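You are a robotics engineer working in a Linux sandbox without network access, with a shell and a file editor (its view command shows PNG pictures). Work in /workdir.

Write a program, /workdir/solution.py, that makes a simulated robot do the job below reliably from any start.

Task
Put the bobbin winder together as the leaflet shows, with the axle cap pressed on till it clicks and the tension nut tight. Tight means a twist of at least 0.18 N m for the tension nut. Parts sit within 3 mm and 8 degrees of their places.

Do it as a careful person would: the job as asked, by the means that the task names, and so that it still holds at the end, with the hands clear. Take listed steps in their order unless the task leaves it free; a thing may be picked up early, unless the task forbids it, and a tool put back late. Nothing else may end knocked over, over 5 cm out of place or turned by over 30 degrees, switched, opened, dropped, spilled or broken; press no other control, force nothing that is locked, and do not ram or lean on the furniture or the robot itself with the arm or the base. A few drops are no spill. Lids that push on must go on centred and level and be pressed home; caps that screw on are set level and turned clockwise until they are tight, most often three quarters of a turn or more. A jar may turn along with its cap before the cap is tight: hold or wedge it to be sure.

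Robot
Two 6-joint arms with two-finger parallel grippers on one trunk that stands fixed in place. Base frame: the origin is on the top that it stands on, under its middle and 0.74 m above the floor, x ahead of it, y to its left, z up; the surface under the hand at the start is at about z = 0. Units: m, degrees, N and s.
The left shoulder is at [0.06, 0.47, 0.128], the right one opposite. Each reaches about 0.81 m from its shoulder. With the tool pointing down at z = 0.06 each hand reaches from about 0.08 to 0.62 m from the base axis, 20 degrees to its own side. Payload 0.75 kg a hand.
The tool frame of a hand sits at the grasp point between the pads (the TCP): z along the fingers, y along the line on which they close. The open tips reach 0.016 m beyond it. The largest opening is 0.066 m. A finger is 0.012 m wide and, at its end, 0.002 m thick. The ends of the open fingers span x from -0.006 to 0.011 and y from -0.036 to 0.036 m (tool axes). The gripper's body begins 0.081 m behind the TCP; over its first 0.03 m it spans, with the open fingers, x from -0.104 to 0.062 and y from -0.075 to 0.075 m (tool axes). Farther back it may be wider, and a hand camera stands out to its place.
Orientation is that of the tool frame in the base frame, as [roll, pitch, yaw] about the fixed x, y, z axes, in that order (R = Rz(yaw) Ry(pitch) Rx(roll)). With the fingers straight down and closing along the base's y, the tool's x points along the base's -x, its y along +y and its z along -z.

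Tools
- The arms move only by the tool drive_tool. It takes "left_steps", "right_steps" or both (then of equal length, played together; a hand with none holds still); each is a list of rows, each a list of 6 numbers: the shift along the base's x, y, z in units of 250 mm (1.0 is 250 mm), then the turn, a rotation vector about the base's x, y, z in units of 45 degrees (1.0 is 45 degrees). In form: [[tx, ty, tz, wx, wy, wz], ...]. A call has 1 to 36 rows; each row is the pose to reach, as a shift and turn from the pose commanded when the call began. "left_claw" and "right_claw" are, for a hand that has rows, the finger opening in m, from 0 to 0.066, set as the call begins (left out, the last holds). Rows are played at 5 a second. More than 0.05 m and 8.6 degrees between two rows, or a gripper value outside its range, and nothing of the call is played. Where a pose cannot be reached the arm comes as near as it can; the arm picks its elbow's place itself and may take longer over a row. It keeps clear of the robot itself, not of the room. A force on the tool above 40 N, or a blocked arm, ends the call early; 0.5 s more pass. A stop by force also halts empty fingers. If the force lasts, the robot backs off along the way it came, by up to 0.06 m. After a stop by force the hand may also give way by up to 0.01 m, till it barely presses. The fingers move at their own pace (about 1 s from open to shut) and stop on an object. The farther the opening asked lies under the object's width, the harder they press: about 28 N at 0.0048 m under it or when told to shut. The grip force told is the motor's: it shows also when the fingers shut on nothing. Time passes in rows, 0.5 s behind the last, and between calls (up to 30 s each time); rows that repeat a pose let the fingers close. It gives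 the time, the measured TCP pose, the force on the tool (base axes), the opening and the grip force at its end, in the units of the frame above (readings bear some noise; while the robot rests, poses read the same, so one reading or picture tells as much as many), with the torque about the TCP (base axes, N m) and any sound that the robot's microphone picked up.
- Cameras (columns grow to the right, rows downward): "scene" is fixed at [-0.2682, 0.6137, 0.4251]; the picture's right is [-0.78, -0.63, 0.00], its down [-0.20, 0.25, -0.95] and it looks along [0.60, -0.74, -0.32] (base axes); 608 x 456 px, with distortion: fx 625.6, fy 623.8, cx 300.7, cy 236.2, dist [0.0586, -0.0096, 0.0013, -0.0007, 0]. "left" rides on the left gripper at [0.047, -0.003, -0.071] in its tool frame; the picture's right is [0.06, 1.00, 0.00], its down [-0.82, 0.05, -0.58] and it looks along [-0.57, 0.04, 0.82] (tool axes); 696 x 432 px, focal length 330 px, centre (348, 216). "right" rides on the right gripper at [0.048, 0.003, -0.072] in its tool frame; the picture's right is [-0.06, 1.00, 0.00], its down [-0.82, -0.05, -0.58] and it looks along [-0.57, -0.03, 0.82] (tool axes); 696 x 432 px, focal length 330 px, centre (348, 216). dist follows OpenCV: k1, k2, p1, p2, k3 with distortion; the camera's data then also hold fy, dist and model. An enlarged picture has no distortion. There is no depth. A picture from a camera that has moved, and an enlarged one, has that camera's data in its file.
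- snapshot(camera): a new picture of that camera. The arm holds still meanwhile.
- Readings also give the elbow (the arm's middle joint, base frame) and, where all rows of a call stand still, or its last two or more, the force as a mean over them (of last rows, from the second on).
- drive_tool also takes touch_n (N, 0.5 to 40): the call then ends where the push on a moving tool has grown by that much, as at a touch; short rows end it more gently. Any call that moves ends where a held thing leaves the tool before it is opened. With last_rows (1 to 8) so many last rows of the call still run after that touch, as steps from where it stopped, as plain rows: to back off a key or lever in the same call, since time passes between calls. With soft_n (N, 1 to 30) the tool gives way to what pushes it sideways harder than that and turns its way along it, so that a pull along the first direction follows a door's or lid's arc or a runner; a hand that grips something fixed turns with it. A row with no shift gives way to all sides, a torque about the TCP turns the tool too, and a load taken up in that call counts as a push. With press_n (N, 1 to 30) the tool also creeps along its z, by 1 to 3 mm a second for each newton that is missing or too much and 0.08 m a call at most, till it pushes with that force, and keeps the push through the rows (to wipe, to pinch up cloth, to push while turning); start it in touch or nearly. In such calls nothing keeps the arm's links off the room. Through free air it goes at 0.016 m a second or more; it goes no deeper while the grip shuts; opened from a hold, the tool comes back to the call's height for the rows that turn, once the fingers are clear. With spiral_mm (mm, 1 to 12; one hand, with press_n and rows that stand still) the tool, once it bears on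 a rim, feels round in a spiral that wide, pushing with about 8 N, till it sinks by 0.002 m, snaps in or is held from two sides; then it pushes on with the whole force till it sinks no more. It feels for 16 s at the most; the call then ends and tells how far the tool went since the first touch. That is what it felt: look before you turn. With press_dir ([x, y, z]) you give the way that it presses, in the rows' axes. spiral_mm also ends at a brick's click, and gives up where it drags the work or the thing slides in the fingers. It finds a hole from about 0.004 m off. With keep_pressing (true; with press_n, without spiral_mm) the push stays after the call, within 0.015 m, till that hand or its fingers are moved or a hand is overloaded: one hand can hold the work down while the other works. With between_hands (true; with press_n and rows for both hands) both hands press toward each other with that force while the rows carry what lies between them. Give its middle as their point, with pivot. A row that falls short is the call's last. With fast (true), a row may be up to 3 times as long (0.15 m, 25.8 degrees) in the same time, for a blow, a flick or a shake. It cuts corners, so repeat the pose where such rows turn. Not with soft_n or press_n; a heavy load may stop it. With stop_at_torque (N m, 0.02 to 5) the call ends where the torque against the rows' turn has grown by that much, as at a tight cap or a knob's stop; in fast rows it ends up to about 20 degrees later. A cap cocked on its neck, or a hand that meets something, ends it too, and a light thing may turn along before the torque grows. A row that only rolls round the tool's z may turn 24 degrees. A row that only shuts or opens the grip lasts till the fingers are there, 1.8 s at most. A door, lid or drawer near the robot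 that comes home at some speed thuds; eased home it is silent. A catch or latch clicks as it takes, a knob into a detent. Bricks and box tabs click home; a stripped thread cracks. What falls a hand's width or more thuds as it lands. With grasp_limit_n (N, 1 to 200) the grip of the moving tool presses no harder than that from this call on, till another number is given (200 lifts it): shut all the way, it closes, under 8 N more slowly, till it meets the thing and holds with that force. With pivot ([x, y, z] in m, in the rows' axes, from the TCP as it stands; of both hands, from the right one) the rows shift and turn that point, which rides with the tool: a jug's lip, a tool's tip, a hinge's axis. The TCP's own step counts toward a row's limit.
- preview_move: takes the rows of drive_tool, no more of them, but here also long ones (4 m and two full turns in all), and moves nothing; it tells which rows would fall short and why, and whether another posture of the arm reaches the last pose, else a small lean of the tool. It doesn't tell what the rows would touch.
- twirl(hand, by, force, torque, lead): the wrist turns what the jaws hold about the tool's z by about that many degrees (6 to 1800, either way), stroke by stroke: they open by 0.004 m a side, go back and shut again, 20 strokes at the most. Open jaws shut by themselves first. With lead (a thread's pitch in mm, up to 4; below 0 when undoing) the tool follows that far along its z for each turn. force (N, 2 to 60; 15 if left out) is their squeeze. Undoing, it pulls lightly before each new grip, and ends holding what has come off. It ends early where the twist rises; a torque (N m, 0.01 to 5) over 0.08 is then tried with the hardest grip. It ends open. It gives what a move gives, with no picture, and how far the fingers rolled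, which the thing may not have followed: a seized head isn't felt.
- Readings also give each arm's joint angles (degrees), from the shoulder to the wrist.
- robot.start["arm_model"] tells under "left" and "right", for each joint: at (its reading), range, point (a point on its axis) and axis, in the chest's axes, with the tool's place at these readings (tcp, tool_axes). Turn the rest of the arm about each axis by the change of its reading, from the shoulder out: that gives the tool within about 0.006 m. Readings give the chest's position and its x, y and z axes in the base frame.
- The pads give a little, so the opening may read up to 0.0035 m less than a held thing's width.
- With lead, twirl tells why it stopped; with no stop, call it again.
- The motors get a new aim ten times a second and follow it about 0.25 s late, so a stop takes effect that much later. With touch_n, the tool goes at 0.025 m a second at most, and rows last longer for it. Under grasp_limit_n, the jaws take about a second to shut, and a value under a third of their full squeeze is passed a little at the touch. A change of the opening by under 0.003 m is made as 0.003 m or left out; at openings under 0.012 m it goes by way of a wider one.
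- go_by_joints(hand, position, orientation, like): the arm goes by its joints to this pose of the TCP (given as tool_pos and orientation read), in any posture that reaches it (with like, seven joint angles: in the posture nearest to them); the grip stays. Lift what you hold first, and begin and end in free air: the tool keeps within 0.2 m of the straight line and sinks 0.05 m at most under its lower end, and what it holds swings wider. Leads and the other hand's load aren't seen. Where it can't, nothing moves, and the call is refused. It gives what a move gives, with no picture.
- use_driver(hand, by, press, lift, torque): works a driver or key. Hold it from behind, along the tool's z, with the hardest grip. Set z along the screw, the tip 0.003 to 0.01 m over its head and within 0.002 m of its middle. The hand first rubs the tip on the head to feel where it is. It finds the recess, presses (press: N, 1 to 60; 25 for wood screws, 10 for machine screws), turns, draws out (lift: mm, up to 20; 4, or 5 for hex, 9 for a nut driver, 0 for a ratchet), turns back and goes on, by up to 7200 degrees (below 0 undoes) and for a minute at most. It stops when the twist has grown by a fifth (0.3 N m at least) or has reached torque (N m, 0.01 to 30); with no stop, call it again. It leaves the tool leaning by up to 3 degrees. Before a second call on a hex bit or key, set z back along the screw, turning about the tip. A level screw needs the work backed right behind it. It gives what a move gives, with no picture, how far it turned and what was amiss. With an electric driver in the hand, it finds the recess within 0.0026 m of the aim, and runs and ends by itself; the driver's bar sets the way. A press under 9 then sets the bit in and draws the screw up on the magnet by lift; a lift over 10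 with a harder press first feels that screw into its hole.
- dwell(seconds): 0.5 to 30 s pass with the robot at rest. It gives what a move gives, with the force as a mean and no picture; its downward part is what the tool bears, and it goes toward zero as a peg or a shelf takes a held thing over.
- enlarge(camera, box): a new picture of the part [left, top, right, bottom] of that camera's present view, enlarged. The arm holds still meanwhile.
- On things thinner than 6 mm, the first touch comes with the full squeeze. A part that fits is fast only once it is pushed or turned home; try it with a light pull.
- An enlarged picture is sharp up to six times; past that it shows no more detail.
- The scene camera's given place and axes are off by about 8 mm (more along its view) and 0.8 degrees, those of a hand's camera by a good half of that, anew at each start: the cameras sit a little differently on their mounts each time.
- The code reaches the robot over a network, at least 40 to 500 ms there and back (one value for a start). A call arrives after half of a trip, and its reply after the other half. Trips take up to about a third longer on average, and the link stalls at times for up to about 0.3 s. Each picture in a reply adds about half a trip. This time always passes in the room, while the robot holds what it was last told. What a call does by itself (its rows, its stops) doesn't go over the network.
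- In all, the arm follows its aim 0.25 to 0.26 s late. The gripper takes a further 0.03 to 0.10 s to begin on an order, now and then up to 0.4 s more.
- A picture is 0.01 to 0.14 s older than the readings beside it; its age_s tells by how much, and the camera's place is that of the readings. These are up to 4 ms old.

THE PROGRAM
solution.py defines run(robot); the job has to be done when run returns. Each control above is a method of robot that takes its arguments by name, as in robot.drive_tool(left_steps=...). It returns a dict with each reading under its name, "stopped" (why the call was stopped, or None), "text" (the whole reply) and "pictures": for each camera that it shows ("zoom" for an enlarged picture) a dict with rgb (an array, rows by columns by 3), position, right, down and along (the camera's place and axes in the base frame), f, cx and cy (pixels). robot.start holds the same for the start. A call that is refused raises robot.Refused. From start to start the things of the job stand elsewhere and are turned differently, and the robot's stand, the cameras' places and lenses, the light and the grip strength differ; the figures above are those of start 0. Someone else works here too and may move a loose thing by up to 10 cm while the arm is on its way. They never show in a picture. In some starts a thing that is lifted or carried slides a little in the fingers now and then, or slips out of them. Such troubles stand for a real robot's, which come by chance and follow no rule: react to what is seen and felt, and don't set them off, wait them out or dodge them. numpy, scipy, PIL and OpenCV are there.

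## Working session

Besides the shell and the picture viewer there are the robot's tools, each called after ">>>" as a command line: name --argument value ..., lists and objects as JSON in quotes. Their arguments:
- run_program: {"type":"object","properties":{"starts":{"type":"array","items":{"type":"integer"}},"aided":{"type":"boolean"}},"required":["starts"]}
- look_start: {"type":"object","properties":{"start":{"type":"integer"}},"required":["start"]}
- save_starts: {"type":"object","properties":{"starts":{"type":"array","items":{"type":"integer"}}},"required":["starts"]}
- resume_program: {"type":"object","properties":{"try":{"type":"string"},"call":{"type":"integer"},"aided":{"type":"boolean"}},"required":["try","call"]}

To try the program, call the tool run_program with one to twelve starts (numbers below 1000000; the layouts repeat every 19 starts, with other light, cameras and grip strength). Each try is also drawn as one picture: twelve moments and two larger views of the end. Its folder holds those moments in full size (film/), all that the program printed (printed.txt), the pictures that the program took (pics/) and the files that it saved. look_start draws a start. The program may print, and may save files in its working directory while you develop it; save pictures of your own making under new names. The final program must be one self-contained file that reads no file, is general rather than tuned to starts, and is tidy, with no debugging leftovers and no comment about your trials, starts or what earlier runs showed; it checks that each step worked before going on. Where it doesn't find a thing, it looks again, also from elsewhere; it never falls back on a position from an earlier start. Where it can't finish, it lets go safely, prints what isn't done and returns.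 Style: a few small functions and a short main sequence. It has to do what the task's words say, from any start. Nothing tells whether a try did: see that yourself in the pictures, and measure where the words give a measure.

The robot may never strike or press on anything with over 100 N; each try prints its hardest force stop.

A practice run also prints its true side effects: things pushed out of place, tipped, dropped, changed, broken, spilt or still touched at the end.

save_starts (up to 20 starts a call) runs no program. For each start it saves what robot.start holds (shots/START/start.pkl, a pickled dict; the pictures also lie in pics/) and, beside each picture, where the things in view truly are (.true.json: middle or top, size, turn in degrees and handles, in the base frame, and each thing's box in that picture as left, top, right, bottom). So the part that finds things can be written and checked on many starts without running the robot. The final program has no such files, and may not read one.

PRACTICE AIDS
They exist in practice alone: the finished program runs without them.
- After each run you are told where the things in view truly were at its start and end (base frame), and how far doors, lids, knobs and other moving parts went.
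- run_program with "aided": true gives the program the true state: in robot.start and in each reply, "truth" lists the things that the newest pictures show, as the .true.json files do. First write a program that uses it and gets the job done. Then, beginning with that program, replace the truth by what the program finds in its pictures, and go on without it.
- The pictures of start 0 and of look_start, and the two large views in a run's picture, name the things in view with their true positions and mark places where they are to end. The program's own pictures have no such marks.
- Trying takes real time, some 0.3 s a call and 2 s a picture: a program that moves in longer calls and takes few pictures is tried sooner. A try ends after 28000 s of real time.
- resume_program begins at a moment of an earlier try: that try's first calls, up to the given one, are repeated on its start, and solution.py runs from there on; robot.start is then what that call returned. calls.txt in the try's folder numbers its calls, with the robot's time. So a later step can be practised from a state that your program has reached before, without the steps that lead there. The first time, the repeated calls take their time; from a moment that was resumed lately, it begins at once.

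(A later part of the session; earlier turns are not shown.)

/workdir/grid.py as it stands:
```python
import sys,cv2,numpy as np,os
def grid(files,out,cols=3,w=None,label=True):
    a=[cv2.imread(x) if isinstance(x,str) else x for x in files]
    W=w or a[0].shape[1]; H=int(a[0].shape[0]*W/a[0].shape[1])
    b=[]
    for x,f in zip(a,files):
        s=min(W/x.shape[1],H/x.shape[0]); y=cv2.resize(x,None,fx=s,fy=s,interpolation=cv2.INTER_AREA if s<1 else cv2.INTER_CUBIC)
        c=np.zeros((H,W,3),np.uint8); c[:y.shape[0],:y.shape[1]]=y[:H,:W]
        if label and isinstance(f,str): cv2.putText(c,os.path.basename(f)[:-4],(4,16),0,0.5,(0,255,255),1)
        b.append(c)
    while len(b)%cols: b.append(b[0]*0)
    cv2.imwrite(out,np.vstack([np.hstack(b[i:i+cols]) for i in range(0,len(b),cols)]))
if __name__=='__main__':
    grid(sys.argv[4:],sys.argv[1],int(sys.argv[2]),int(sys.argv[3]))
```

```bash
cd /workdir && cat src/h_plan.py src/z_run.py
```

```text
# ---------------------------------------------------------------- choosing how to take a part and where to put it

YAWS = np.arange(0, 360, 15)
LEANS = (0, 12, -12, 24, -24, 34, -34, 44, -44)
HOVER = 0.045
WIDE, AJAR = 0.02, 0.01  # how much wider than a part the fingers open to take it, and to leave it or where it is tight
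Plan = namedtuple("Plan", "effort arm yaw lean spare", defaults=[WIDE])


def off_the_table(bench, tool, width):
    """The pose, raised if the fingertips would touch what is under them."""
    corners = carry(tool, [TIP + (x * 4.8 * MM, y * width / 2, 0) for x in (1, -1) for y in (1, -1)])
    return shifted(tool, max((bench.level(corners) + 0.7 * MM - corners[:, 2]).max(), 0) * Z)


def grasp_pose(bench, part, place, yaw, lean):
    """The hand's pose for taking a part at this place; yaw and lean count in the part's own frame."""
    axes = pointing_down(yaw, lean)
    bite = np.clip((part.grip - part.tips - 4.8 * MM * abs(axes[2, 0])) / max(-axes[2, 2], 0.2), 0, 11 * MM)
    return off_the_table(bench, place @ frame(axes, part.grip * Z - axes @ (TIP - bite * Z)), part.width)


def effort(bench, arm, tool, gap, drums, rise):
    """How awkward a pose is that the hand comes down to from so high above it; infinite if it can't."""
    if abs(tool[2, 1]) > 0.25 or tool[2, 2] > -0.6:
        return np.inf
    strain = arm.strain(tool)
    if strain > 1 or arm.strain(shifted(tool, rise * Z)) > 1.1:
        return np.inf
    clearance = bench.clearance(tool, gap, drums)
    if clearance < MM:
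        return np.inf
    return strain ** 2 + 2 * strain ** 10 + 4 * max(1 - clearance / 0.012, 0) ** 2 + 3 * arm.mishaps_near(tool)


def share_hidden(arm, tool, point, drums):
    """How much of a small thing at the point the drums round it hide from the hand's camera."""
    others = [drum for drum in drums if np.hypot(*(drum[:2] - point[:2])) > 3 * MM]
    return behind(circle(point, 0.012, 8)[:, :3], carry(tool, arm.mount[:3, 3]), others).mean()


def taking_effort(bench, arm, part, place, yaw, lean, spare=WIDE):
    tool, drums = grasp_pose(bench, part, place, yaw, lean), bench.drums(without=part)
    cost = effort(bench, arm, tool, min(part.width + spare, OPEN), drums + part_drums(part, place)[len(part.drums):], HOVER)
    if np.isfinite(cost):
        cost += 12 * share_hidden(arm, tool, carry(place, part.grip * Z), drums) + 0.1 * abs(arm.joints_for(tool)[5])
    return cost


def beside(bench, pin):
    """The drums of everything but this pin and what is on it."""
    return [drum for drum in bench.drums() if np.hypot(*(drum[:2] - carry(bench.base, pin.foot)[:2])) > MM]


def leaving_effort(bench, arm, part, goal, held):
    """As effort, for leaving the held part at the goal. What lies right under the goal is no obstacle."""
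    drums = [drum for drum in bench.drums(without=part) if np.hypot(*(drum[:2] - goal[:2, 3])) > MM]
    return effort(bench, arm, goal @ inverse(held), part.width + AJAR, drums, part.pin.top - part.seat + 5 * MM)


def turning_cost(part, yaw):
    """The wheel is to have its handle where the leaflet shows it; the other parts are round."""
    return (part is WHEEL) * (yaw % 360 != 0) * (6 + abs(wrapped(yaw)) / 30)


def best_plan(bench, part, place, goal, turns):
    """The easiest way for one hand to take a part from its place to the goal, or None if there is none."""
    best = Plan(np.inf, None, 0, 0)
    for lean, arm in product(LEANS, bench.arms):
        leaning = (lean / 20) ** 2 + 0.3 * (lean < 0)
        if leaning > best.effort:
            continue
        taking = [taking_effort(bench, arm, part, place, yaw, lean) for yaw in YAWS]
        if np.isfinite(taking).any():
            leaving = {yaw: leaving_effort(bench, arm, part, goal, inverse(grasp_pose(bench, part, goal, yaw, lean)) @ goal)
                       for yaw in YAWS}
            best = min([best] + [Plan(leaning + cost + leaving[(yaw + by) % 360] + turning_cost(part, by), arm, yaw, lean)
                                 for cost, yaw in zip(taking, YAWS) for by in turns], key=lambda plan: plan.effort)
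    return best if best.arm else None


def best_pick(bench, part, place):
    """The easiest way to take a part as nearly from its top as may be, or None if there is none."""
    plans = (Plan(taking_effort(bench, arm, part, place, yaw, lean, spare) + abs(lean) / 8 - 200 * spare, arm, yaw, lean, spare)
             for arm, yaw, lean, spare in product(bench.arms, YAWS, range(-176, 177, 8), (WIDE, AJAR)))
    best = min(plans, key=lambda plan: plan.effort)
    return best if np.isfinite(best.effort) else None


def best_rest(bench, arm):
    """The hand's pose that leaves its load on a free spot, as nearly upright as may be, or None if there is none."""
    part, drums = arm.load, bench.drums(without=arm.load)
    options = [(angle(place[:3, 2], Z) / 4 + rank / 4, place) for rank, spot in enumerate(free_spots(bench, part)[:8])
               for place in (resting(part, pointing_down(yaw, lean) @ arm.held[:3, :3], spot) for yaw, lean in product(YAWS, LEANS))]
    least, best = np.inf, None
    for cost, place in sorted(options, key=lambda option: option[0]):
        if cost < least:
            tool = off_the_table(bench, place @ inverse(arm.held), part.width)
            cost += effort(bench, arm, tool, part.width + AJAR, drums, 0.03) + 0.1 * abs(arm.joints_for(tool)[5])
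            cost += (part is WHEEL) * angle(place[:3, 0], bench.base[:3, 0]) / 60
            least, best = min((least, best), (cost, tool), key=lambda option: option[0])
    return best


def base_in_sight(bench, arm, tool):
    """How many samples of the base's outline the camera would see past the fingers and their load."""
    view = View(arm.lens, tool @ arm.mount, tool, arm.gap)
    drums = part_drums(arm.load, tool @ arm.held) if arm.load else []
    outline = partial(base_outline, fitted=bench.fitted)
    return len(placed_outline(view, outline, bench.base, lambda _, points: behind(points, view.eye, drums))[0])


def clear_views(bench, arm, tool):
    """Poses for seeing the base: this one unless too much is hidden, then near ones that face other ways."""
    def cost(pose):
        away = np.linalg.norm(arm.joints_for(pose) - arm.joints_for(tool))
        return 3 * max(arm.strain(pose), 0.9) + away / 2 - min(base_in_sight(bench, arm, pose), 160) / 60

    given = [tool] * (base_in_sight(bench, arm, tool) > 90)
    yield from given
    near = (frame(pointing_down(yaw, lean), tool[:3, 3] + (x, y, 0.01))
            for yaw, lean, x, y in product(YAWS[::2], (-20, 0, 20), (-0.08, 0, 0.08), (-0.08, 0, 0.08)))
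    for pose in sorted((pose for pose in near if np.isfinite(effort(bench, arm, pose, arm.gap, ROBOT, 0))), key=cost):
        if all(angle(pose[:3, 1], other[:3, 1]) > 40 for other in given):
            given.append(pose)
            yield pose


def best_turn(bench, arm, goal):
    """How to turn the held part at the goal so that the hand gets there with ease and sees much of the base."""
    def cost(yaw):
        tool = spun(goal, yaw) @ inverse(arm.held)
        return (leaving_effort(bench, arm, arm.load, spun(goal, yaw), arm.held) + turning_cost(arm.load, yaw)
                + 0.1 * abs(arm.joints_for(tool)[5] - arm.joints[5]) - base_in_sight(bench, arm, shifted(tool, 0.1 * Z)) / 150)

    least, yaw = min((cost(yaw), yaw) for yaw in YAWS)
    return yaw if np.isfinite(least) else None


def free_spots(bench, part):
    """Places on the board with room for the part and the fingers, those that both hands reach best first."""
    grid = carry(bench.board, list(product(np.arange(-0.12, 0.13, 0.03), np.arange(-0.24, 0.25, 0.03), [BOARD[2]])))
    x, y, radius, _, _ = np.transpose(bench.drums(without=part))[..., None]
    room = np.minimum((np.hypot(grid[:, 0] - x, grid[:, 1] - y) - radius).min(0), beside_plate(bench.base, grid))
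    return sorted(grid[room > part.size + 0.025], key=lambda spot: np.hypot(spot[0] - 0.28, spot[1]))


def pressing_pose(bench, yaw, lean, above=0.0):
    """The shut hand with its fingertips on the axle cap."""
    axes = pointing_down(yaw, lean)
    return frame(axes, carry(bench.seat(CAP), (CAP.height + above) * Z) - axes @ TIP)


def best_press(bench):
    """The easiest way to press on the axle cap."""
    plans = [Plan(effort(bench, arm, pressing_pose(bench, yaw, lean), 0.0, beside(bench, AXLE), HOVER) + (lean / 15) ** 2
                  + 0.1 * abs(arm.joints_for(pressing_pose(bench, yaw, lean))[5]), arm, yaw, lean)
             for arm, yaw, lean in product(bench.arms, YAWS, LEANS)]
    return min(plans, key=lambda plan: plan.effort)


def nut_pose(bench, yaw, lean, above=0.0):
    """The hand with the nut's rim between its pads and its fingertips just above the discs."""
    axes = pointing_down(yaw, lean)
    return frame(axes, carry(bench.seat(NUT), (0.011 + above) * Z) - axes @ (2 * MM, 0, 9 * MM))


def best_stroke(bench):
    """The longest clockwise sweep round the stud that a hand can make with little lean; its yaw is a list."""
    yaws, drums, plans = np.arange(360, 0, -7.5), beside(bench, STUD), []
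    for arm, lean in product(bench.arms, (0, 8, -8, 14, -14, 20, -20, 26, -26, 32, -32, 40, -40)):
        efforts = [effort(bench, arm, nut_pose(bench, yaw, lean), NUT.width + 0.012, drums, 0.02) for yaw in yaws]
        for free, run in groupby(2 * list(zip(yaws, efforts)), key=lambda pair: pair[1] < 0.8):
            run, costs = zip(*run)
            if free and len(run) > 4:
                plans.append(Plan(np.mean(costs) + abs(lean) / 20 - len(run) / 8, arm, run, lean))
    if not plans:
        raise Trouble("no hand can turn the tension nut where it is")
    return min(plans, key=lambda plan: plan.effort)


def run(robot):
    bench, left = None, list(PARTS)
    try:
        bench = Bench(robot)
        find_parts(bench, survey(bench), 7)
        while left:
            fit_on(bench, left[0])
            left.pop(0)
    except Trouble as trouble:
        print(f"Stopped: {trouble}. Not done: {', '.join(part.name for part in left)}.")
    if bench:
        withdraw(bench)
    if not left:
        print("The bobbin winder is put together.")
```

```bash
cd /workdir && cat src/i_work.py src/j_steps.py; cat build.py
```

```text
# ---------------------------------------------------------------- taking parts and fitting them

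TIGHT, MARGIN = 0.18, 0.07  # N m; the margin is for the unsteady friction of the wrist
PROBE = 8 * MM  # how far under a pin's tip a part is sent to feel whether it has gone on


def in_hand(bench, arm):
    """Measures anew how the part lies in the fingers, and checks that they still have it where they took it."""
    part = arm.load
    for shift, tilt in ((2.5 * MM, 4.0), (6 * MM, 15.0)) if arm.gap > 2 * MM else ():
        pose = measure(bench, arm, part, arm.pose @ arm.held, shift, tilt)
        if pose is not None:
            arm.held = inverse(arm.pose) @ pose
            dbg("in hand", F(arm.held[:3, 3] * 1e3), "axis", F(np.degrees(np.arcsin(arm.held[:2, 2]))), "gap", F(arm.gap * 1e3))
            if arm.grips(part):
                return
    raise Trouble(f"the {part.name} is not in the fingers as it was")


def take(bench, part, plan):
    """Comes down on the part, looking twice on the way, and lifts it."""
    arm = plan.arm

    def grasp(above=0.0):
        return shifted(grasp_pose(bench, part, bench.loose[part], plan.yaw, plan.lean), above * Z)

    def look_again(shift):
        pose = measure(bench, arm, part, bench.loose.pop(part), shift, 3.0)
        if pose is None:
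            raise Trouble(f"the {part.name} is not where it was")
        bench.loose[part] = standing_or_lying(part, pose)

    arm.set_gap(part.width + plan.spare)
    bench.travel(arm, grasp(HOVER))
    look_again(np.array([6, 6, 4]) * MM)
    arm.follow(arm.route([grasp(0.025), grasp(5 * MM)], 0.012))
    look_again(2 * MM)
    arm.settle(grasp(), 0.9 * MM)
    dbg("at grasp", F(difference(grasp(), arm.pose)[:3] * 1e3))
    held = inverse(arm.pose) @ bench.loose.pop(part)
    arm.set_gap(0)
    if not arm.grips(part):
        raise Trouble(f"the fingers missed the {part.name}")
    arm.load, arm.held = part, shifted(held, -carry(held, part.grip * Z)[1] * Y)
    for each in bench.arms:
        each.clicked = False
    arm.rise(0.03, 0.006)
    in_hand(bench, arm)


def let_go(arm, width):
    arm.ease()
    arm.load = None
    arm.set_gap(width + AJAR)
    arm.rise(0.05)


def set_down(bench, arm):
    """Leaves what the hand holds on a free spot."""
    part, tool = arm.load, best_rest(bench, arm)
    if tool is None:
        raise Trouble(f"there is no room for the {part.name}")
    place = tool @ arm.held
    dbg("SET DOWN", part.name, F(place[:3, 3] * 1e3), "tilt", F(angle(place[:3, 2], Z)), "lean", F(angle(tool[:3, 2], -Z)))
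    bench.travel(arm, shifted(tool, 0.04 * Z))
    arm.settle(shifted(tool, 0.025 * Z), 3 * MM)
    arm.lower(shifted(tool, -MM * Z))
    let_go(arm, part.width)
    identify(bench, [part], np.r_[carry(place, part.height / 2 * Z)[:2], BOARD[2] + 0.01])


def slip_on(bench, arm):
    """Brings the held part over its pin, feels round for the pin's tip and slides the part down it."""
    part, top = arm.load, arm.load.pin.top
    yaw = best_turn(bench, arm, bench.seat(part))
    if yaw is None:
        raise Trouble(f"the {part.name} lies badly in the fingers")

    def at(height, aside=(0, 0, 0)):
        return spun(bench.seat(part), yaw) @ frame(position=(height - part.seat) * Z + aside) @ inverse(arm.held)

    measure_base(bench, arm, part.pin, at(top + 0.07))
    bench.travel(arm, at(top + 0.07))
    in_hand(bench, arm)
    arm.follow(arm.route([at(top + 0.025), at(top + 6 * MM)], 0.012))
    for count in range(14):
        aside = turn(Z, 137.5 * count) @ X * 0.78 * MM * np.sqrt(max(count - 1, 0))
        in_hand(bench, arm)
        arm.settle(at(top + 2.5 * MM, aside), 0.6 * MM)
        dbg("over pin", F(difference(at(top + 2.5 * MM), arm.pose)[:3] * 1e3))
        short = arm.lower(at(top - PROBE, aside))
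        dbg("lowered", F(difference(at(top - PROBE), arm.pose)[:3] * 1e3))
        if short < 0.55 * PROBE:
            short = arm.lower(at(part.seat + part.play + max(0.5 * MM - part.tips, 0)), 5 * MM)
            dbg("seated short", F(short * 1e3), "PECKS", count + 1)
            return let_go(arm, part.width)
        arm.follow(arm.route([at(top + 6 * MM)], 4 * MM))
    raise Trouble(f"the {part.name} does not go onto its pin")


def press_cap(bench):
    """Presses on the cap with the shut fingertips, harder each time, till it clicks. Gives the arm that did it."""
    arm, yaw, lean = best_press(bench)[1:4]
    measure_base(bench, arm, AXLE, pressing_pose(bench, yaw, lean, 0.07))
    bench.travel(arm, pressing_pose(bench, yaw, lean, 0.07))
    arm.set_gap(0)
    arm.follow(arm.route([pressing_pose(bench, yaw, lean, above) for above in (0.025, 8 * MM)], 0.012))
    arm.settle(pressing_pose(bench, yaw, lean, 6 * MM), 0.8 * MM)
    for depth in (6, 10, 13, 16, 19, 22):
        reply = arm.drive(arm.route([pressing_pose(bench, yaw, lean, -depth * MM)], 3 * MM), free=False)
        dbg("press", depth, F(difference(pressing_pose(bench, yaw, lean), arm.pose)[:3] * 1e3), reply[arm.name + "_ft_force"], reply.get("heard"))
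        arm.ease()
        if arm.clicked or reply["stopped"]:
            break
    arm.rise(0.05)
    if not arm.clicked:
        raise Trouble("the axle cap did not click")
    return arm


def turn_nut(arm, stroke, frictions):
    """Turns the gripped nut through the stroke, noting what the wrist's friction takes. Tells whether it gets stiff."""
    for poses in np.array_split(stroke, len(stroke) // 6 + 1):
        stopped = arm.sweep(poses, stop_at_torque=0.09)
        dbg("   turn", stopped, F(arm.twist - np.median(frictions), 2), F(arm.gap * 1e3), F(difference(poses[-1], arm.pose)[:3] * 1e3))
        if stopped or arm.twist - np.median(frictions) > 0.13 or not arm.grips(NUT):
            return True
        frictions.append(arm.twist)
    return False


def holding_twist(arm, steps, friction):
    """Turns the gripped nut on in small steps till it is well past the mark. Gives the most twist that it bore."""
    most = 0.0
    for pose in steps:
        arm.sweep([pose])
        dbg("   twist", F(arm.twist - friction, 2), F(arm.gap * 1e3), F(difference(pose, arm.pose)[:3] * 1e3))
        most = max(most, arm.twist - friction)
        if most > TIGHT + MARGIN or not arm.grips(NUT):
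            break
    return most


def screw_down(bench):
    """Turns the nut clockwise, stroke by stroke, till two or more fresh grips find it tight. Gives the arm that did it."""
    arm, yaws, lean = best_stroke(bench)[1:4]
    dbg("STROKE", arm.name, lean, yaws[0], len(yaws))
    middle, frictions, stiff, excess = yaws[len(yaws) // 2], [], False, 0.0
    arm.set_gap(NUT.width + 0.012)
    measure_base(bench, arm, STUD, nut_pose(bench, middle, lean, 0.07))
    bench.travel(arm, nut_pose(bench, middle, lean, 0.07))
    stroke = [nut_pose(bench, yaw, lean) for yaw in yaws]
    arm.follow(arm.route([nut_pose(bench, middle, lean, above) for above in (0.025, 4 * MM)], 0.012))
    arm.settle(nut_pose(bench, middle, lean), MM)
    for _ in range(14 + 400 // len(yaws)):
        reached = min(range(len(yaws)), key=lambda k: angle(stroke[k][:3, 1], arm.pose[:3, 1]))
        if abs(difference(stroke[reached], arm.pose)[:3]).max() > 8 * MM:
            raise Trouble("the fingers have come off the tension nut")
        arm.follow([arm.joints_for(pose) for pose in stroke[reached::-1]])
        frictions.append(-arm.twist)
        arm.settle(stroke[0], 0.8 * MM)
        arm.set_gap(0)
        dbg("stroke", F(difference(stroke[0], arm.pose)[:3] * 1e3), F(frictions[-1], 2), F(arm.gap * 1e3))
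        if not arm.grips(NUT):
            raise Trouble("the fingers missed the tension nut")
        if stiff:
            steps = [nut_pose(bench, yaws[0] - by, lean) for by in range(6, 34, 3)]
            twist = holding_twist(arm, steps, np.median(frictions))
            stiff, excess = twist > 0.13, excess + np.clip(twist - TIGHT, 0, MARGIN)
        else:
            stiff, excess = turn_nut(arm, stroke[1:], frictions), 0.0
        if excess > 1.9 * MARGIN:
            let_go(arm, NUT.width)
            return arm
        arm.ease()
        arm.set_gap(NUT.width + 0.012)
    raise Trouble("the tension nut does not come tight")


# ---------------------------------------------------------------- the steps of the leaflet

TRIES = 10  # for each part


def free_hands(bench):
    """Lifts empty hands clear and sets down what is still held."""
    for arm in bench.arms:
        if arm.load:
            arm.set_gap(0)
            with suppress(Trouble):
                in_hand(bench, arm)
        if arm.load and arm.gap > 2 * MM:
            set_down(bench, arm)
        elif arm.load or carry(arm.pose, TIP)[2] < CRUISE - 0.03:
            let_go(arm, arm.gap)


def look_for(bench, part):
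    """Looks for a part that has gone astray: on its pin, where it may have fallen, and all over the table."""
    views = look_over(bench)
    if height_on_pin(bench, part, part.play) is not None:
        bench.fitted.append(part)
    find_parts(bench, views, 12)


def put_on(bench, part, turns):
    """Takes the part to its pin, turned by one of these, or, if no hand can do that in one go, to a better place."""
    plan = best_plan(bench, part, bench.loose[part], bench.seat(part), turns)
    dbg("PLAN", part.name, plan and (plan.arm.name, plan.yaw, plan.lean, F(plan.effort)))
    if plan is None:
        plan = best_pick(bench, part, bench.loose[part])
        dbg("PICK", part.name, plan and (plan.arm.name, plan.yaw, plan.lean, F(plan.effort)))
        if plan is None:
            del bench.loose[part]
            raise Trouble(f"no hand can take the {part.name}")
        take(bench, part, plan)
        return set_down(bench, plan.arm)
    take(bench, part, plan)
    slip_on(bench, plan.arm)
    if height_on_pin(bench, part, part.play, plan.arm) is None:
        raise Trouble(f"the {part.name} does not sit right")
    bench.fitted.append(part)


def fasten(bench, part):
    """Presses the cap home unless it has clicked already, and screws the nut down."""
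    if part is NUT or part is CAP and not bench.clicked():
        height = height_on_pin(bench, part, 0.0, screw_down(bench) if part is NUT else press_cap(bench))
        if height is None:
            bench.fitted.remove(part)
        if height is None or height > 2.3 * MM:
            raise Trouble(f"the {part.name} is not right down")


def fit_on(bench, part):
    """Does one step of the leaflet. After a mishap it goes on from what it then finds."""
    for count in range(TRIES):
        try:
            free_hands(bench)
            if part not in bench.loose and part not in bench.fitted:
                look_for(bench, part)
            if part in bench.loose:
                put_on(bench, part, [0] if part is WHEEL and count < 2 else YAWS)
            if part in bench.fitted:
                return fasten(bench, part)
        except Trouble as trouble:
            print(f"{trouble}; trying again")
            for arm in bench.arms:
                arm.mishaps.append(arm.pose)
            dbg("TROUBLE", trouble)
    raise Trouble(f"the {part.name} could not be fitted")


def withdraw(bench):
    """Leaves nothing in the hands and takes them clear of the work."""
    with suppress(Trouble):
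        free_hands(bench)
    for arm in bench.arms:
        with suppress(Trouble):
            bench.park(arm)
import sys,glob
# build.py final | dev | main_x.py
mode=sys.argv[1]
s=''.join(open(f).read() for f in sorted(glob.glob('src/[a-y]_*.py')))
s+=open(mode).read() if mode.endswith('.py') else open('src/z_run.py').read()
if mode=='final': s=''.join(l for l in s.splitlines(True) if not l.strip().startswith('dbg('))
else: s+=open('devtail.py').read()
if len(sys.argv)>2:
    import pickle,base64
    d=glob.glob(f'runs/{sys.argv[2]}*')[0]; start=pickle.load(open((glob.glob(f'runs/{sys.argv[4]}*')[0] if len(sys.argv)>4 else d)+'/log.pkl','rb'))[0]
    start={k:start[k] for k in('arm_model','chest position','pictures')}
    for p in start['pictures'].values(): p.pop('rgb')
    s+='_RESUME = %r\n'%base64.b64encode(pickle.dumps((pickle.load(open(d+'/states.pkl','rb'))[int(sys.argv[3])],start)))
open('solution.py','w').write(s); compile(s,'solution.py','exec'); print(len(s.splitlines()),'lines')
```

```bash
cd /workdir && ls runs | grep 038; for d in runs/038*; do echo $d $(grep -c . $d/dbg.txt); grep -h "path" $d/dbg.txt | awk '{print $NF}' | sort -g | tail -3 | tr '\n' ' '; echo; done; grep -h "press " runs/038*103*/dbg.txt runs/038*108*/dbg.txt | cut -c1-150; cat devtail.py
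```

```text
038_start102
038_start103
038_start104
038_start105
038_start106
038_start107
038_start108
038_start109
038_start110
038_start111
038_start112
038_start116
runs/038_start102 327
5.2 5.8 9.7 
runs/038_start103 377
0.5 0.7 0.8 
runs/038_start104 296
0.5 0.5 0.6 
runs/038_start105 417
0.4 0.5 0.9 
runs/038_start106 316
0.3 0.4 0.8 
runs/038_start107 306
0.5 0.5 0.6 
runs/038_start108 309
0.4 0.4 0.5 
runs/038_start109 410
0.5 0.6 0.7 
runs/038_start110 309
0.5 0.5 0.5 
runs/038_start111 347
9.3 14.4 16.2 
runs/038_start112 301
0.3 0.5 0.5 
runs/038_start116 377
0.9 1.0 1.0 
  [174] press 6 1.5 -0.6 0.8 [1.4, -3.1, 12.6] None
  [176] press 10 1.5 -0.8 0.6 [0.7, 2.5, 16.6] None
  [178] press 13 1.7 -1.2 0.4 [0.3, 5.2, 16.8] None
  [180] press 16 2.1 -1.8 0.4 [2.0, 1.0, 20.0] None
  [182] press 19 2.0 -2.5 0.5 [0.8, 2.9, 24.0] None
  [184] press 22 2.1 -3.1 0.3 [0.0, 6.1, 25.3] None
  [198] press 6 2.2 1.6 0.9 [3.4, 4.7, 12.9] None
  [200] press 10 2.4 2.1 0.8 [2.7, 4.3, 15.2] None
  [202] press 13 2.3 2.6 0.9 [1.7, 2.6, 17.9] None
  [204] press 16 2.6 3.0 0.8 [2.1, 0.2, 17.6] None
  [206] press 19 2.7 3.3 0.7 [0.0, -5.3, 20.0] None
  [208] press 22 3.3 5.3 0.6 [-0.6, -4.8, 20.0] None
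  [219] press 6 1.3 -0.0 1.1 [1.7, 7.6, 10.0] None
  [221] press 10 1.3 0.5 1.2 [0.9, -2.0, 9.6] None
  [223] press 13 1.5 -0.1 1.3 [-1.9, -7.3, 9.9] None
  [225] press 16 1.4 0.4 1.0 [1.5, 2.4, 19.9] None
  [227] press 19 1.1 0.6 0.9 [2.6, 1.6, 21.4] None
  [229] press 22 1.0 0.8 0.7 [-0.6, -3.6, 21.9] None
  [240] press 6 2.1 0.5 0.7 [1.9, -6.7, 12.5] None
  [242] press 10 1.8 -0.3 0.7 [0.2, -1.9, 12.8] None
  [244] press 13 1.9 0.0 0.6 [-1.0, 8.3, 13.8] None
  [246] press 16 1.2 -0.2 0.5 [0.0, 1.9, 17.7] snap
  [153] press 6 2.5 0.5 1.1 [1.4, 0.5, 9.7] None
  [155] press 10 2.0 1.3 0.8 [3.2, 5.3, 15.3] None
  [157] press 13 1.9 1.3 0.7 [-1.0, -4.4, 15.4] None
  [159] press 16 1.9 1.5 0.7 [2.6, 2.3, 20.1] None
  [161] press 19 1.9 1.5 0.6 [-3.0, -9.5, 18.8] None
  [163] press 22 1.8 1.7 0.6 [-0.1, -5.5, 23.5] None
  [174] press 6 1.1 1.1 1.3 [2.3, 2.6, 12.3] None
  [176] press 10 -0.1 1.0 0.5 [-0.2, -1.7, 12.8] snap


# ================================================================ development wrapper (not part of the final program)
import pickle as _pickle, traceback as _tb, time as _time
_LOG, _TRACE, _BENCH, _STATES = [], [], [], {}
_bench_init = Bench.__init__
def _binit(self, robot):
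    _bench_init(self, robot); _BENCH.append(self)
Bench.__init__ = _binit
def _state():
    b = _BENCH[0]
    return _pickle.loads(_pickle.dumps(dict(arms=[{k: v for k, v in vars(a).items() if k not in ('robot', 'chain', 'lens', 'load', 'lookout_sides')} | {'load': a.load and a.load.name} for a in b.arms], pegs=b.pegs, base=b.base, board=b.board,
                loose={p.name: v for p, v in b.loose.items()}, fitted=[p.name for p in b.fitted])))
def resumed(robot):
    import base64
    st, start = _pickle.loads(base64.b64decode(_RESUME)); b = Bench.__new__(Bench); b.arms = []; P = {p.name: p for p in PARTS}
    for d in st['arms']:
        a = Arm.__new__(Arm); vars(a).update(d); a.load = P.get(d.get('load')); a.robot = robot; a.clicked = False; a.mishaps = d.get("mishaps", []); a.lookout_sides = cycle((0.2, 0.11, 0.29)); a.lens = {**start['pictures'][a.name], 'rgb': np.zeros((432, 696, 3), np.uint8)}
        a.chain = Chain(start['arm_model'][a.name], frame(position=start['chest position'])); b.arms.append(a)
    b.base, b.board, b.loose, b.fitted = st['base'], st['board'], {P[n]: v for n, v in st['loose'].items()}, [P[n] for n in st['fitted']]
    b.pegs = st.get('pegs', []); b.searched = {p: [] for p in PARTS}; _BENCH.append(b)
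    return b
_view_init = View.__init__
def _init(self, picture, *a, **k):
    _view_init(self, picture, *a, **k); self.call = picture.get("call", 0); self.cam_name = picture.get("cam_name")
View.__init__ = _init
def _plain(x):
    if isinstance(x, View): return dict(view=x.call, cam=x.cam_name, camera=x.camera, tool=x.tool, gap=x.gap, f=x.f, middle=x.middle)
    if isinstance(x, Part): return "part:" + x.name
    if isinstance(x, Arm): return "arm:" + x.name
    if isinstance(x, dict): return {_plain(k) if isinstance(k, Part) else k: _plain(v) for k, v in x.items()}
    if isinstance(x, (list, tuple)): return [_plain(v) for v in x]
    if isinstance(x, (np.ndarray, float, int, str, bool, type(None), np.generic)): return x
    return str(type(x))
def _traced(name):
    f = globals().get(name)
    if f is None: return
    def g(*a, **k):
        t = _time.process_time(); r = f(*a, **k)
        _TRACE.append((name, len(_LOG), _plain(a), _plain(k), _plain(r), _time.process_time() - t)); return r
    globals()[name] = g
for _n in ("fit_part", "fit_base", "fit_held", "find_base", "spot_parts"): _traced(_n)
class _Robot:
    def __init__(s, r):
        s._r = r; s.start = r.start; s.Refused = r.Refused
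        for c, p in r.start.get("pictures", {}).items(): p["cam_name"] = c
    def __getattr__(s, n):
        def call(**k):
            if _BENCH: _STATES[len(_LOG)] = _state()
            r = getattr(s._r, n)(**k)
            for c, p in r.get("pictures", {}).items(): p["call"] = len(_LOG) + 1; p["cam_name"] = c
            _LOG.append((n, k, {**r, "pictures": {c: {a: b for a, b in p.items() if a != "rgb"} for c, p in r.get("pictures", {}).items()}}))
            return r
        return call
def F(q, n=1): return ' '.join('%.*f' % (n, u) for u in np.ravel(q))
def dbg(*a): print("  [%d]" % len(_LOG), *a)
_run = run
def run(robot):
    try: _run(_Robot(robot))
    except Exception: print(_tb.format_exc())
    finally: _pickle.dump((robot.start, _LOG, _TRACE), open("log.pkl", "wb")); _pickle.dump(_STATES, open("states.pkl", "wb"))
_print = print
_OUT = []
def print(*a): _OUT.append(' '.join(map(str, a)))
_run2 = run
def run(robot):
    try: _run2(robot)
    finally:
        open('dbg.txt', 'w').write('\n'.join(_OUT) + '\n')
        _print('\n'.join(l[:150] for l in _OUT if not l.startswith('  [')))
```

```bash
cd /workdir && for d in runs/038* ; do echo "== $d"; grep -h "\] press " $d/dbg.txt | awk '{$2="";print}' | cut -c1-80 | tr -d '[],' | tail -n 4| paste -sd'|' | cut -c1-220; done;  for d in runs/035* ; do echo "== $d"; grep -h "\] press " $d/dbg.txt | awk '{$2="";print}' | cut -c1-80 | tr -d '[],' | tail -n 4| paste -sd'|' | cut -c1-220; done
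```

```text
== runs/038_start102
206  6 0.2 -0.2 0.3 -0.1 1.9 16.0 snap
== runs/038_start103
240  6 2.1 0.5 0.7 1.9 -6.7 12.5 None|242  10 1.8 -0.3 0.7 0.2 -1.9 12.8 None|244  13 1.9 0.0 0.6 -1.0 8.3 13.8 None|246  16 1.2 -0.2 0.5 0.0 1.9 17.7 snap
== runs/038_start104
161  6 -1.1 -0.2 1.5 1.1 -2.2 15.5 snap
== runs/038_start105
156  6 0.6 1.1 1.6 2.0 4.5 13.7 snap
== runs/038_start106
178  6 0.7 -0.3 0.2 1.4 4.1 11.4 None|180  10 0.2 -0.7 -0.5 -0.8 0.6 15.4 snap
== runs/038_start107
176  6 -1.0 1.4 0.2 0.9 -2.3 14.7 snap
== runs/038_start108
161  19 1.9 1.5 0.6 -3.0 -9.5 18.8 None|163  22 1.8 1.7 0.6 -0.1 -5.5 23.5 None|174  6 1.1 1.1 1.3 2.3 2.6 12.3 None|176  10 -0.1 1.0 0.5 -0.2 -1.7 12.8 snap
== runs/038_start109
206  6 -0.0 0.9 0.2 2.5 -2.5 11.7 snap
== runs/038_start110
167  6 0.1 0.0 1.0 -1.7 0.4 15.2 snap
== runs/038_start111
212  6 1.2 0.1 1.2 3.9 6.8 13.3 snap
== runs/038_start112
150  6 1.4 0.3 0.2 1.0 2.8 13.6 snap
== runs/038_start116

== runs/035_start101

== runs/035_start83
164  5 0.3 1.1 -0.5 -0.6 1.8 10.9 snap
== runs/035_start85
168  5 -0.9 0.6 0.9 -0.3 -0.5 11.9 snap
== runs/035_start86
163  5 1.2 0.8 1.6 2.0 6.7 11.4 snap
== runs/035_start87
171  5 -0.1 -0.5 0.5 1.2 1.4 14.3 snap
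== runs/035_start88
164  5 -0.9 -0.2 1.5 0.6 0.0 13.0 None|165  10 -1.1 0.1 0.5 0.4 -0.9 17.4 snap
== runs/035_start89
178  5 2.7 2.4 0.1 2.1 4.4 11.8 None|179  10 2.5 2.6 0.0 1.7 2.6 14.7 None|180  14 2.4 2.5 -0.0 -0.5 -2.6 15.1 None|181  18 1.0 2.6 -0.6 1.1 -5.2 22.2 snap
== runs/035_start90
174  5 1.2 0.8 1.2 3.5 -6.3 11.8 snap
== runs/035_start94
204  5 -0.9 -0.2 0.6 -1.0 -4.1 9.4 snap
== runs/035_start95

== runs/035_start96
158  5 -1.3 -0.2 0.5 0.9 1.2 12.4 snap
== runs/035_start97

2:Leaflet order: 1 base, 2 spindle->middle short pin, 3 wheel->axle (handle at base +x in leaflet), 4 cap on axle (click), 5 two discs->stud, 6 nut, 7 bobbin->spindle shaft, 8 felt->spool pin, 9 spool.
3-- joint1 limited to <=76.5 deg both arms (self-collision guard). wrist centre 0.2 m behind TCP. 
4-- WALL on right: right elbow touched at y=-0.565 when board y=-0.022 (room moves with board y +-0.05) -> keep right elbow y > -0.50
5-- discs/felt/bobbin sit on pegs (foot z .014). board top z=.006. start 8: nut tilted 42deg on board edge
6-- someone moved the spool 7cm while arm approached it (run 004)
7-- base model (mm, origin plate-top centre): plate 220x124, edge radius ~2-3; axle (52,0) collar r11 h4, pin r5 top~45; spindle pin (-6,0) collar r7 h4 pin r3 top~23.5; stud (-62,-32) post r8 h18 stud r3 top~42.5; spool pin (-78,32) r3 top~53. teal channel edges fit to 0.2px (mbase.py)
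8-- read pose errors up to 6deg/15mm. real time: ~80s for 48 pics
--
--
24:- run 030 (12 aided full runs, 18 min; starts 38-47,49,52): debug text now in runs/NNN/dbg.txt. 9 ok. 39: cap moved by someone to (-.034,-.127) no plan; 45/41 nut 'not tight' false; 46 right upper arm hit wall + tilted nut no plan
25-- (ctx5) click comes at depth 5-11 when not already snapped in lowering
26-- run 032 (main_drop.py; starts 0 1 3 4 6 7 8 11 12 17): close-ups (dbg CLOSE) of upright parts, then deliberate drops + close-ups. sv.py = survey_data/bench_at/view_at helpers. det2.py = spot ranks
27-- (ctx5) wrote detector (g_find: table_maps, spots_like, identify, find_parts), look_over, height_on_pin, best_pick/best_rest, j_steps, z_run. `build.py dev` = full unaided program with logging
28-- (ctx6) nut test on weak grip (20 N, run 036): stiff at -57 deg, stepwise reaches -80 (~0.24 Nm), quick strokes -86; twirl walks off. fine as is.
```

```bash
cd /workdir && sed -n '/PLAN axle cap/,/PLAN tension disc/p' runs/038*103*/dbg.txt | grep -v "\] path" | cut -c1-170 | head -70
```

```text
  [129] PLAN axle cap ('right', np.int64(15), 24, '1.5')
  [132] measure axle cap moved 1.9 -0.2 0.7 tilt 0.2 share 1.00 95
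  [134] measure axle cap moved 0.3 0.0 0.3 tilt 0.2 share 1.00 95
  [139] at grasp 0.4 0.0 -0.7
  [142] measure axle cap moved 0.8 -0.1 0.4 tilt 0.6 share 1.00 69
  [142] in hand -0.6 -0.2 17.9 axis 24.0 0.1 gap 20.5
  [145] base moved 1.0 0.4 0.1 -0.09 0.44 0.11 share 0.88 192 sd 0.08 0.08 0.12 sight 161
  [146] measure axle cap moved -0.0 0.1 -0.0 tilt 1.1 share 1.00 69
  [146] in hand -0.6 -0.2 17.9 axis 24.1 0.2 gap 20.5
  [148] measure axle cap moved -0.4 -0.3 -0.3 tilt 0.8 share 0.99 68
  [148] in hand -0.6 -0.2 17.9 axis 24.1 0.2 gap 20.5
  [154] over pin 0.4 -0.8 2.2
  [155] lowered -0.3 -0.6 3.3
  [156] seated short 3.6 PECKS 1
  [161] measure axle cap moved -0.9 -0.2 1.2 tilt 0.2 share 1.00 95
  [165] base moved 0.0 0.1 0.5 0.15 0.13 -0.05 share 0.96 262 sd 0.08 0.07 0.12 sight 203
  [174] press 6 1.5 -0.6 0.8 [1.4, -3.1, 12.6] None
  [176] press 10 1.5 -0.8 0.6 [0.7, 2.5, 16.6] None
  [178] press 13 1.7 -1.2 0.4 [0.3, 5.2, 16.8] None
  [180] press 16 2.1 -1.8 0.4 [2.0, 1.0, 20.0] None
  [182] press 19 2.0 -2.5 0.5 [0.8, 2.9, 24.0] None
  [184] press 22 2.1 -3.1 0.3 [0.0, 6.1, 25.3] None
the axle cap did not click; trying again
  [186] TROUBLE the axle cap did not click
  [190] base moved -0.1 -1.3 -0.4 -0.05 -0.06 0.02 share 0.90 247 sd 0.08 0.06 0.11 sight 214
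  [198] press 6 2.2 1.6 0.9 [3.4, 4.7, 12.9] None
  [200] press 10 2.4 2.1 0.8 [2.7, 4.3, 15.2] None
  [202] press 13 2.3 2.6 0.9 [1.7, 2.6, 17.9] None
  [204] press 16 2.6 3.0 0.8 [2.1, 0.2, 17.6] None
  [206] press 19 2.7 3.3 0.7 [0.0, -5.3, 20.0] None
  [208] press 22 3.3 5.3 0.6 [-0.6, -4.8, 20.0] None
the axle cap did not click; trying again
  [210] TROUBLE the axle cap did not click
  [213] base moved -0.2 0.9 -0.1 -0.24 0.06 -0.16 share 0.95 171 sd 0.10 0.09 0.16 sight 107
  [219] press 6 1.3 -0.0 1.1 [1.7, 7.6, 10.0] None
  [221] press 10 1.3 0.5 1.2 [0.9, -2.0, 9.6] None
  [223] press 13 1.5 -0.1 1.3 [-1.9, -7.3, 9.9] None
  [225] press 16 1.4 0.4 1.0 [1.5, 2.4, 19.9] None
  [227] press 19 1.1 0.6 0.9 [2.6, 1.6, 21.4] None
  [229] press 22 1.0 0.8 0.7 [-0.6, -3.6, 21.9] None
the axle cap did not click; trying again
  [231] TROUBLE the axle cap did not click
  [235] base moved 0.3 0.2 0.7 0.02 -0.39 0.11 share 0.96 165 sd 0.08 0.16 0.24 sight 100
  [240] press 6 2.1 0.5 0.7 [1.9, -6.7, 12.5] None
  [242] press 10 1.8 -0.3 0.7 [0.2, -1.9, 12.8] None
  [244] press 13 1.9 0.0 0.6 [-1.0, 8.3, 13.8] None
  [246] press 16 1.2 -0.2 0.5 [0.0, 1.9, 17.7] snap
  [250] measure axle cap moved -0.7 -0.3 -0.2 tilt 0.3 share 0.98 130
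  [250] PLAN tension disc ('left', np.int64(270), 0, '0.1')
```

```bash
cd /workdir && cat dev.py sv.py calls.py | head -90
```

```text
import glob,pickle,os
exec(''.join(open(f).read() for f in sorted(glob.glob('/workdir/src/[a-y]_*.py'))))
from grid import grid
def load(run): return pickle.load(open(glob.glob(f'/workdir/runs/{run}*/log.pkl')[0],'rb'))
def rpose(r,h): return frame(Rotation.from_euler('xyz',r[h+'_orientation'],degrees=True).as_matrix(),r[h+'_tool_pos'])
def mount_of(st,h):
    m=st['arm_model'][h]
    return inverse(frame(Rotation.from_matrix(np.array(m['tool_axes']).T).as_matrix(),st[h+'_tool_pos']))@camera_pose(st['pictures'][h])
_off={}
def offset_of(st,h):
    key=(id(st),h)
    if key not in _off:
        v=mkview(st['pictures'][h],st,h,st[h+'_finger_gap'],False); f=fit_fingers(v,v.tool0,v.gap)
        _off[key]=(inverse(v.camera)@f.pose,st,f.share)
    return _off[key][0]
def mkview(pic,st,h,gap=0.066,mask=True):
    cam=camera_pose(pic); tool=cam@inverse(mount_of(st,h))
    if mask: cam=tool@inverse(offset_of(st,h))
    v=View(pic,cam,tool,gap)
    if not mask: v.tool0=v.tool; v.tool=None
    return v
def draw(v,pts,scale=1,col=(0,0,255),im=None):
    if im is None: im=cv2.resize(v.rgb[...,::-1],None,fx=scale,fy=scale,interpolation=cv2.INTER_CUBIC)
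    for p in pts:
        if np.all(abs(p)<3000): cv2.circle(im,tuple(((p+.5)*scale*16-8).astype(int)),14,col,-1,cv2.LINE_AA,4)
    return im
def show(v,outline,pose,scale=1,hidden=None,**k): return draw(v,v.pixels(placed_outline(v,outline,pose,hidden)[0]),scale,**k)
F=lambda q,n=1:' '.join('%6.*f'%(n,u) for u in np.ravel(q))
def dbg(*a): pass
class Run:
    def __init__(s,name):
        s.dir=sorted(glob.glob(f'/workdir/runs/{name}*'))[0] if not os.path.isdir(name) else name
        s.start,s.log,s.trace=pickle.load(open(s.dir+'/log.pkl','rb'))
        fs=sorted((f for f in glob.glob(s.dir+'/pics/*.png') if not os.path.basename(f).startswith('000')),key=lambda f:int(os.path.basename(f).split('_')[0]))
        ns=[n for n,c in enumerate(s.log,1) if c[2]['pictures']]; s.files=dict(zip(ns,fs))
        if len(ns)!=len(fs): print('picture count',len(ns),len(fs))
    def picture(s,n,cam=None):
        if n==0: return s.start['pictures'][cam]
        c,p=list(s.log[n-1][2]['pictures'].items())[0]
        return {**p,'rgb':np.ascontiguousarray(cv2.imread(s.files[n])[...,::-1])}
    def view(s,d):
        v=View(s.picture(d['view'],d['cam']),d['camera'],d['tool'],d['gap']); v.call=d['view']; return v
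    def revive(s,x):
        if isinstance(x,dict) and 'view' in x: return s.view(x)
        if isinstance(x,dict): return {s.revive(k):s.revive(v) for k,v in x.items()}
        if isinstance(x,str) and x.startswith('part:'): return [p for p in PARTS if p.name==x[5:]][0]
        if isinstance(x,list): return [s.revive(v) for v in x]
        return x
from dev import *
NAMES=dict(zip(PARTS,('tyred spindle', 'crank wheel', 'axle cap', 'tension disc', 'tension disc', 'tension nut', 'brass bobbin', 'spool felt', 'thread spool')))
def bench_at(r,n):
    S=pickle.load(open(r.dir+'/states.pkl','rb')); st=S[n] if n is not None else S[min(k for k in S if S[k]['board'] is not None)]
    b=Bench.__new__(Bench); b.arms=[]; P={p.name:p for p in PARTS}
    for d in st['arms']:
        a=Arm.__new__(Arm); vars(a).update(d); a.load=P.get(d.get('load')); a.lens=r.start['pictures'][a.name]; a.clicked=False; a.mishaps=d.get('mishaps',[])
        a.chain=Chain(r.start['arm_model'][a.name],frame(position=r.start['chest position'])); b.arms.append(a)
    b.base,b.board,b.loose,b.fitted,b.pegs=st['base'],st['board'],{P[k]:v for k,v in st['loose'].items()},[P[k] for k in st['fitted']],st.get('pegs',[]); b.searched={p:[] for p in PARTS}
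    return b
def view_at(r,b,n):
    rep=r.log[n-1][2]; cam=r.log[n-1][1]['camera']; a=b.arms[cam=='right']; a.gap=rep.get(cam+'_finger_gap',a.gap); v=a.view_of(r.picture(n)); v.call=n; return v
def survey_data(name):
    r=Run(name); b=bench_at(r,None); b.loose={}
    ns=[i+1 for i,c in enumerate(r.log[:36]) if c[0]=='snapshot' and c[1]['camera']!='scene'][:14]
    views=[view_at(r,b,n) for n in ns]; T={}
    for c in r.log[:ns[-1]]:
        for t in c[2].get('truth',[]): T[t['name']+(str(round(t['centre'][1],2)) if t['name']=='tension disc' else '')]=t
    return r,b,views,T
RUNS=sorted(os.path.basename(d) for d in glob.glob('/workdir/runs/02[89]_*')+glob.glob('/workdir/runs/030_*'))
from dev import *
import sys
st,log,tr=load(sys.argv[1]); want=sys.argv[4:] 
for i in range(int(sys.argv[2]),int(sys.argv[3])+1):
    n,k,r=log[i-1]
    T=[(t['name'].split()[-1],F(np.array(t['centre'])*1e3,0).split(),t['yaw'],t['tilt']) for t in r.get('truth',[]) if t['name'].split()[-1] in want]
    T=' '.join('%s %s y%d t%d'%(a,','.join(b),c,d) for a,b,c,d in T)
    if n=='drive_tool':
        h='left' if 'left_steps' in k else 'right'; rows=np.array(k[h+'_steps'])
        print(i,h[0],len(rows),*(' '.join(x.split()) for x in (F(rows[-1,:3]*250),'|',F(rows[-1,3:]*45),'| p',F(np.array(r[h+'_tool_pos'])*1e3),'| j',F(np.array(r[h+'_joint angles'])[JOINTS]),'| F',F(r[h+'_ft_force'],0))),'T',r[h+'_wrist_torque'][2],'g',r[h+'_finger_gap'],T)
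    else: print(i,n,T)
```

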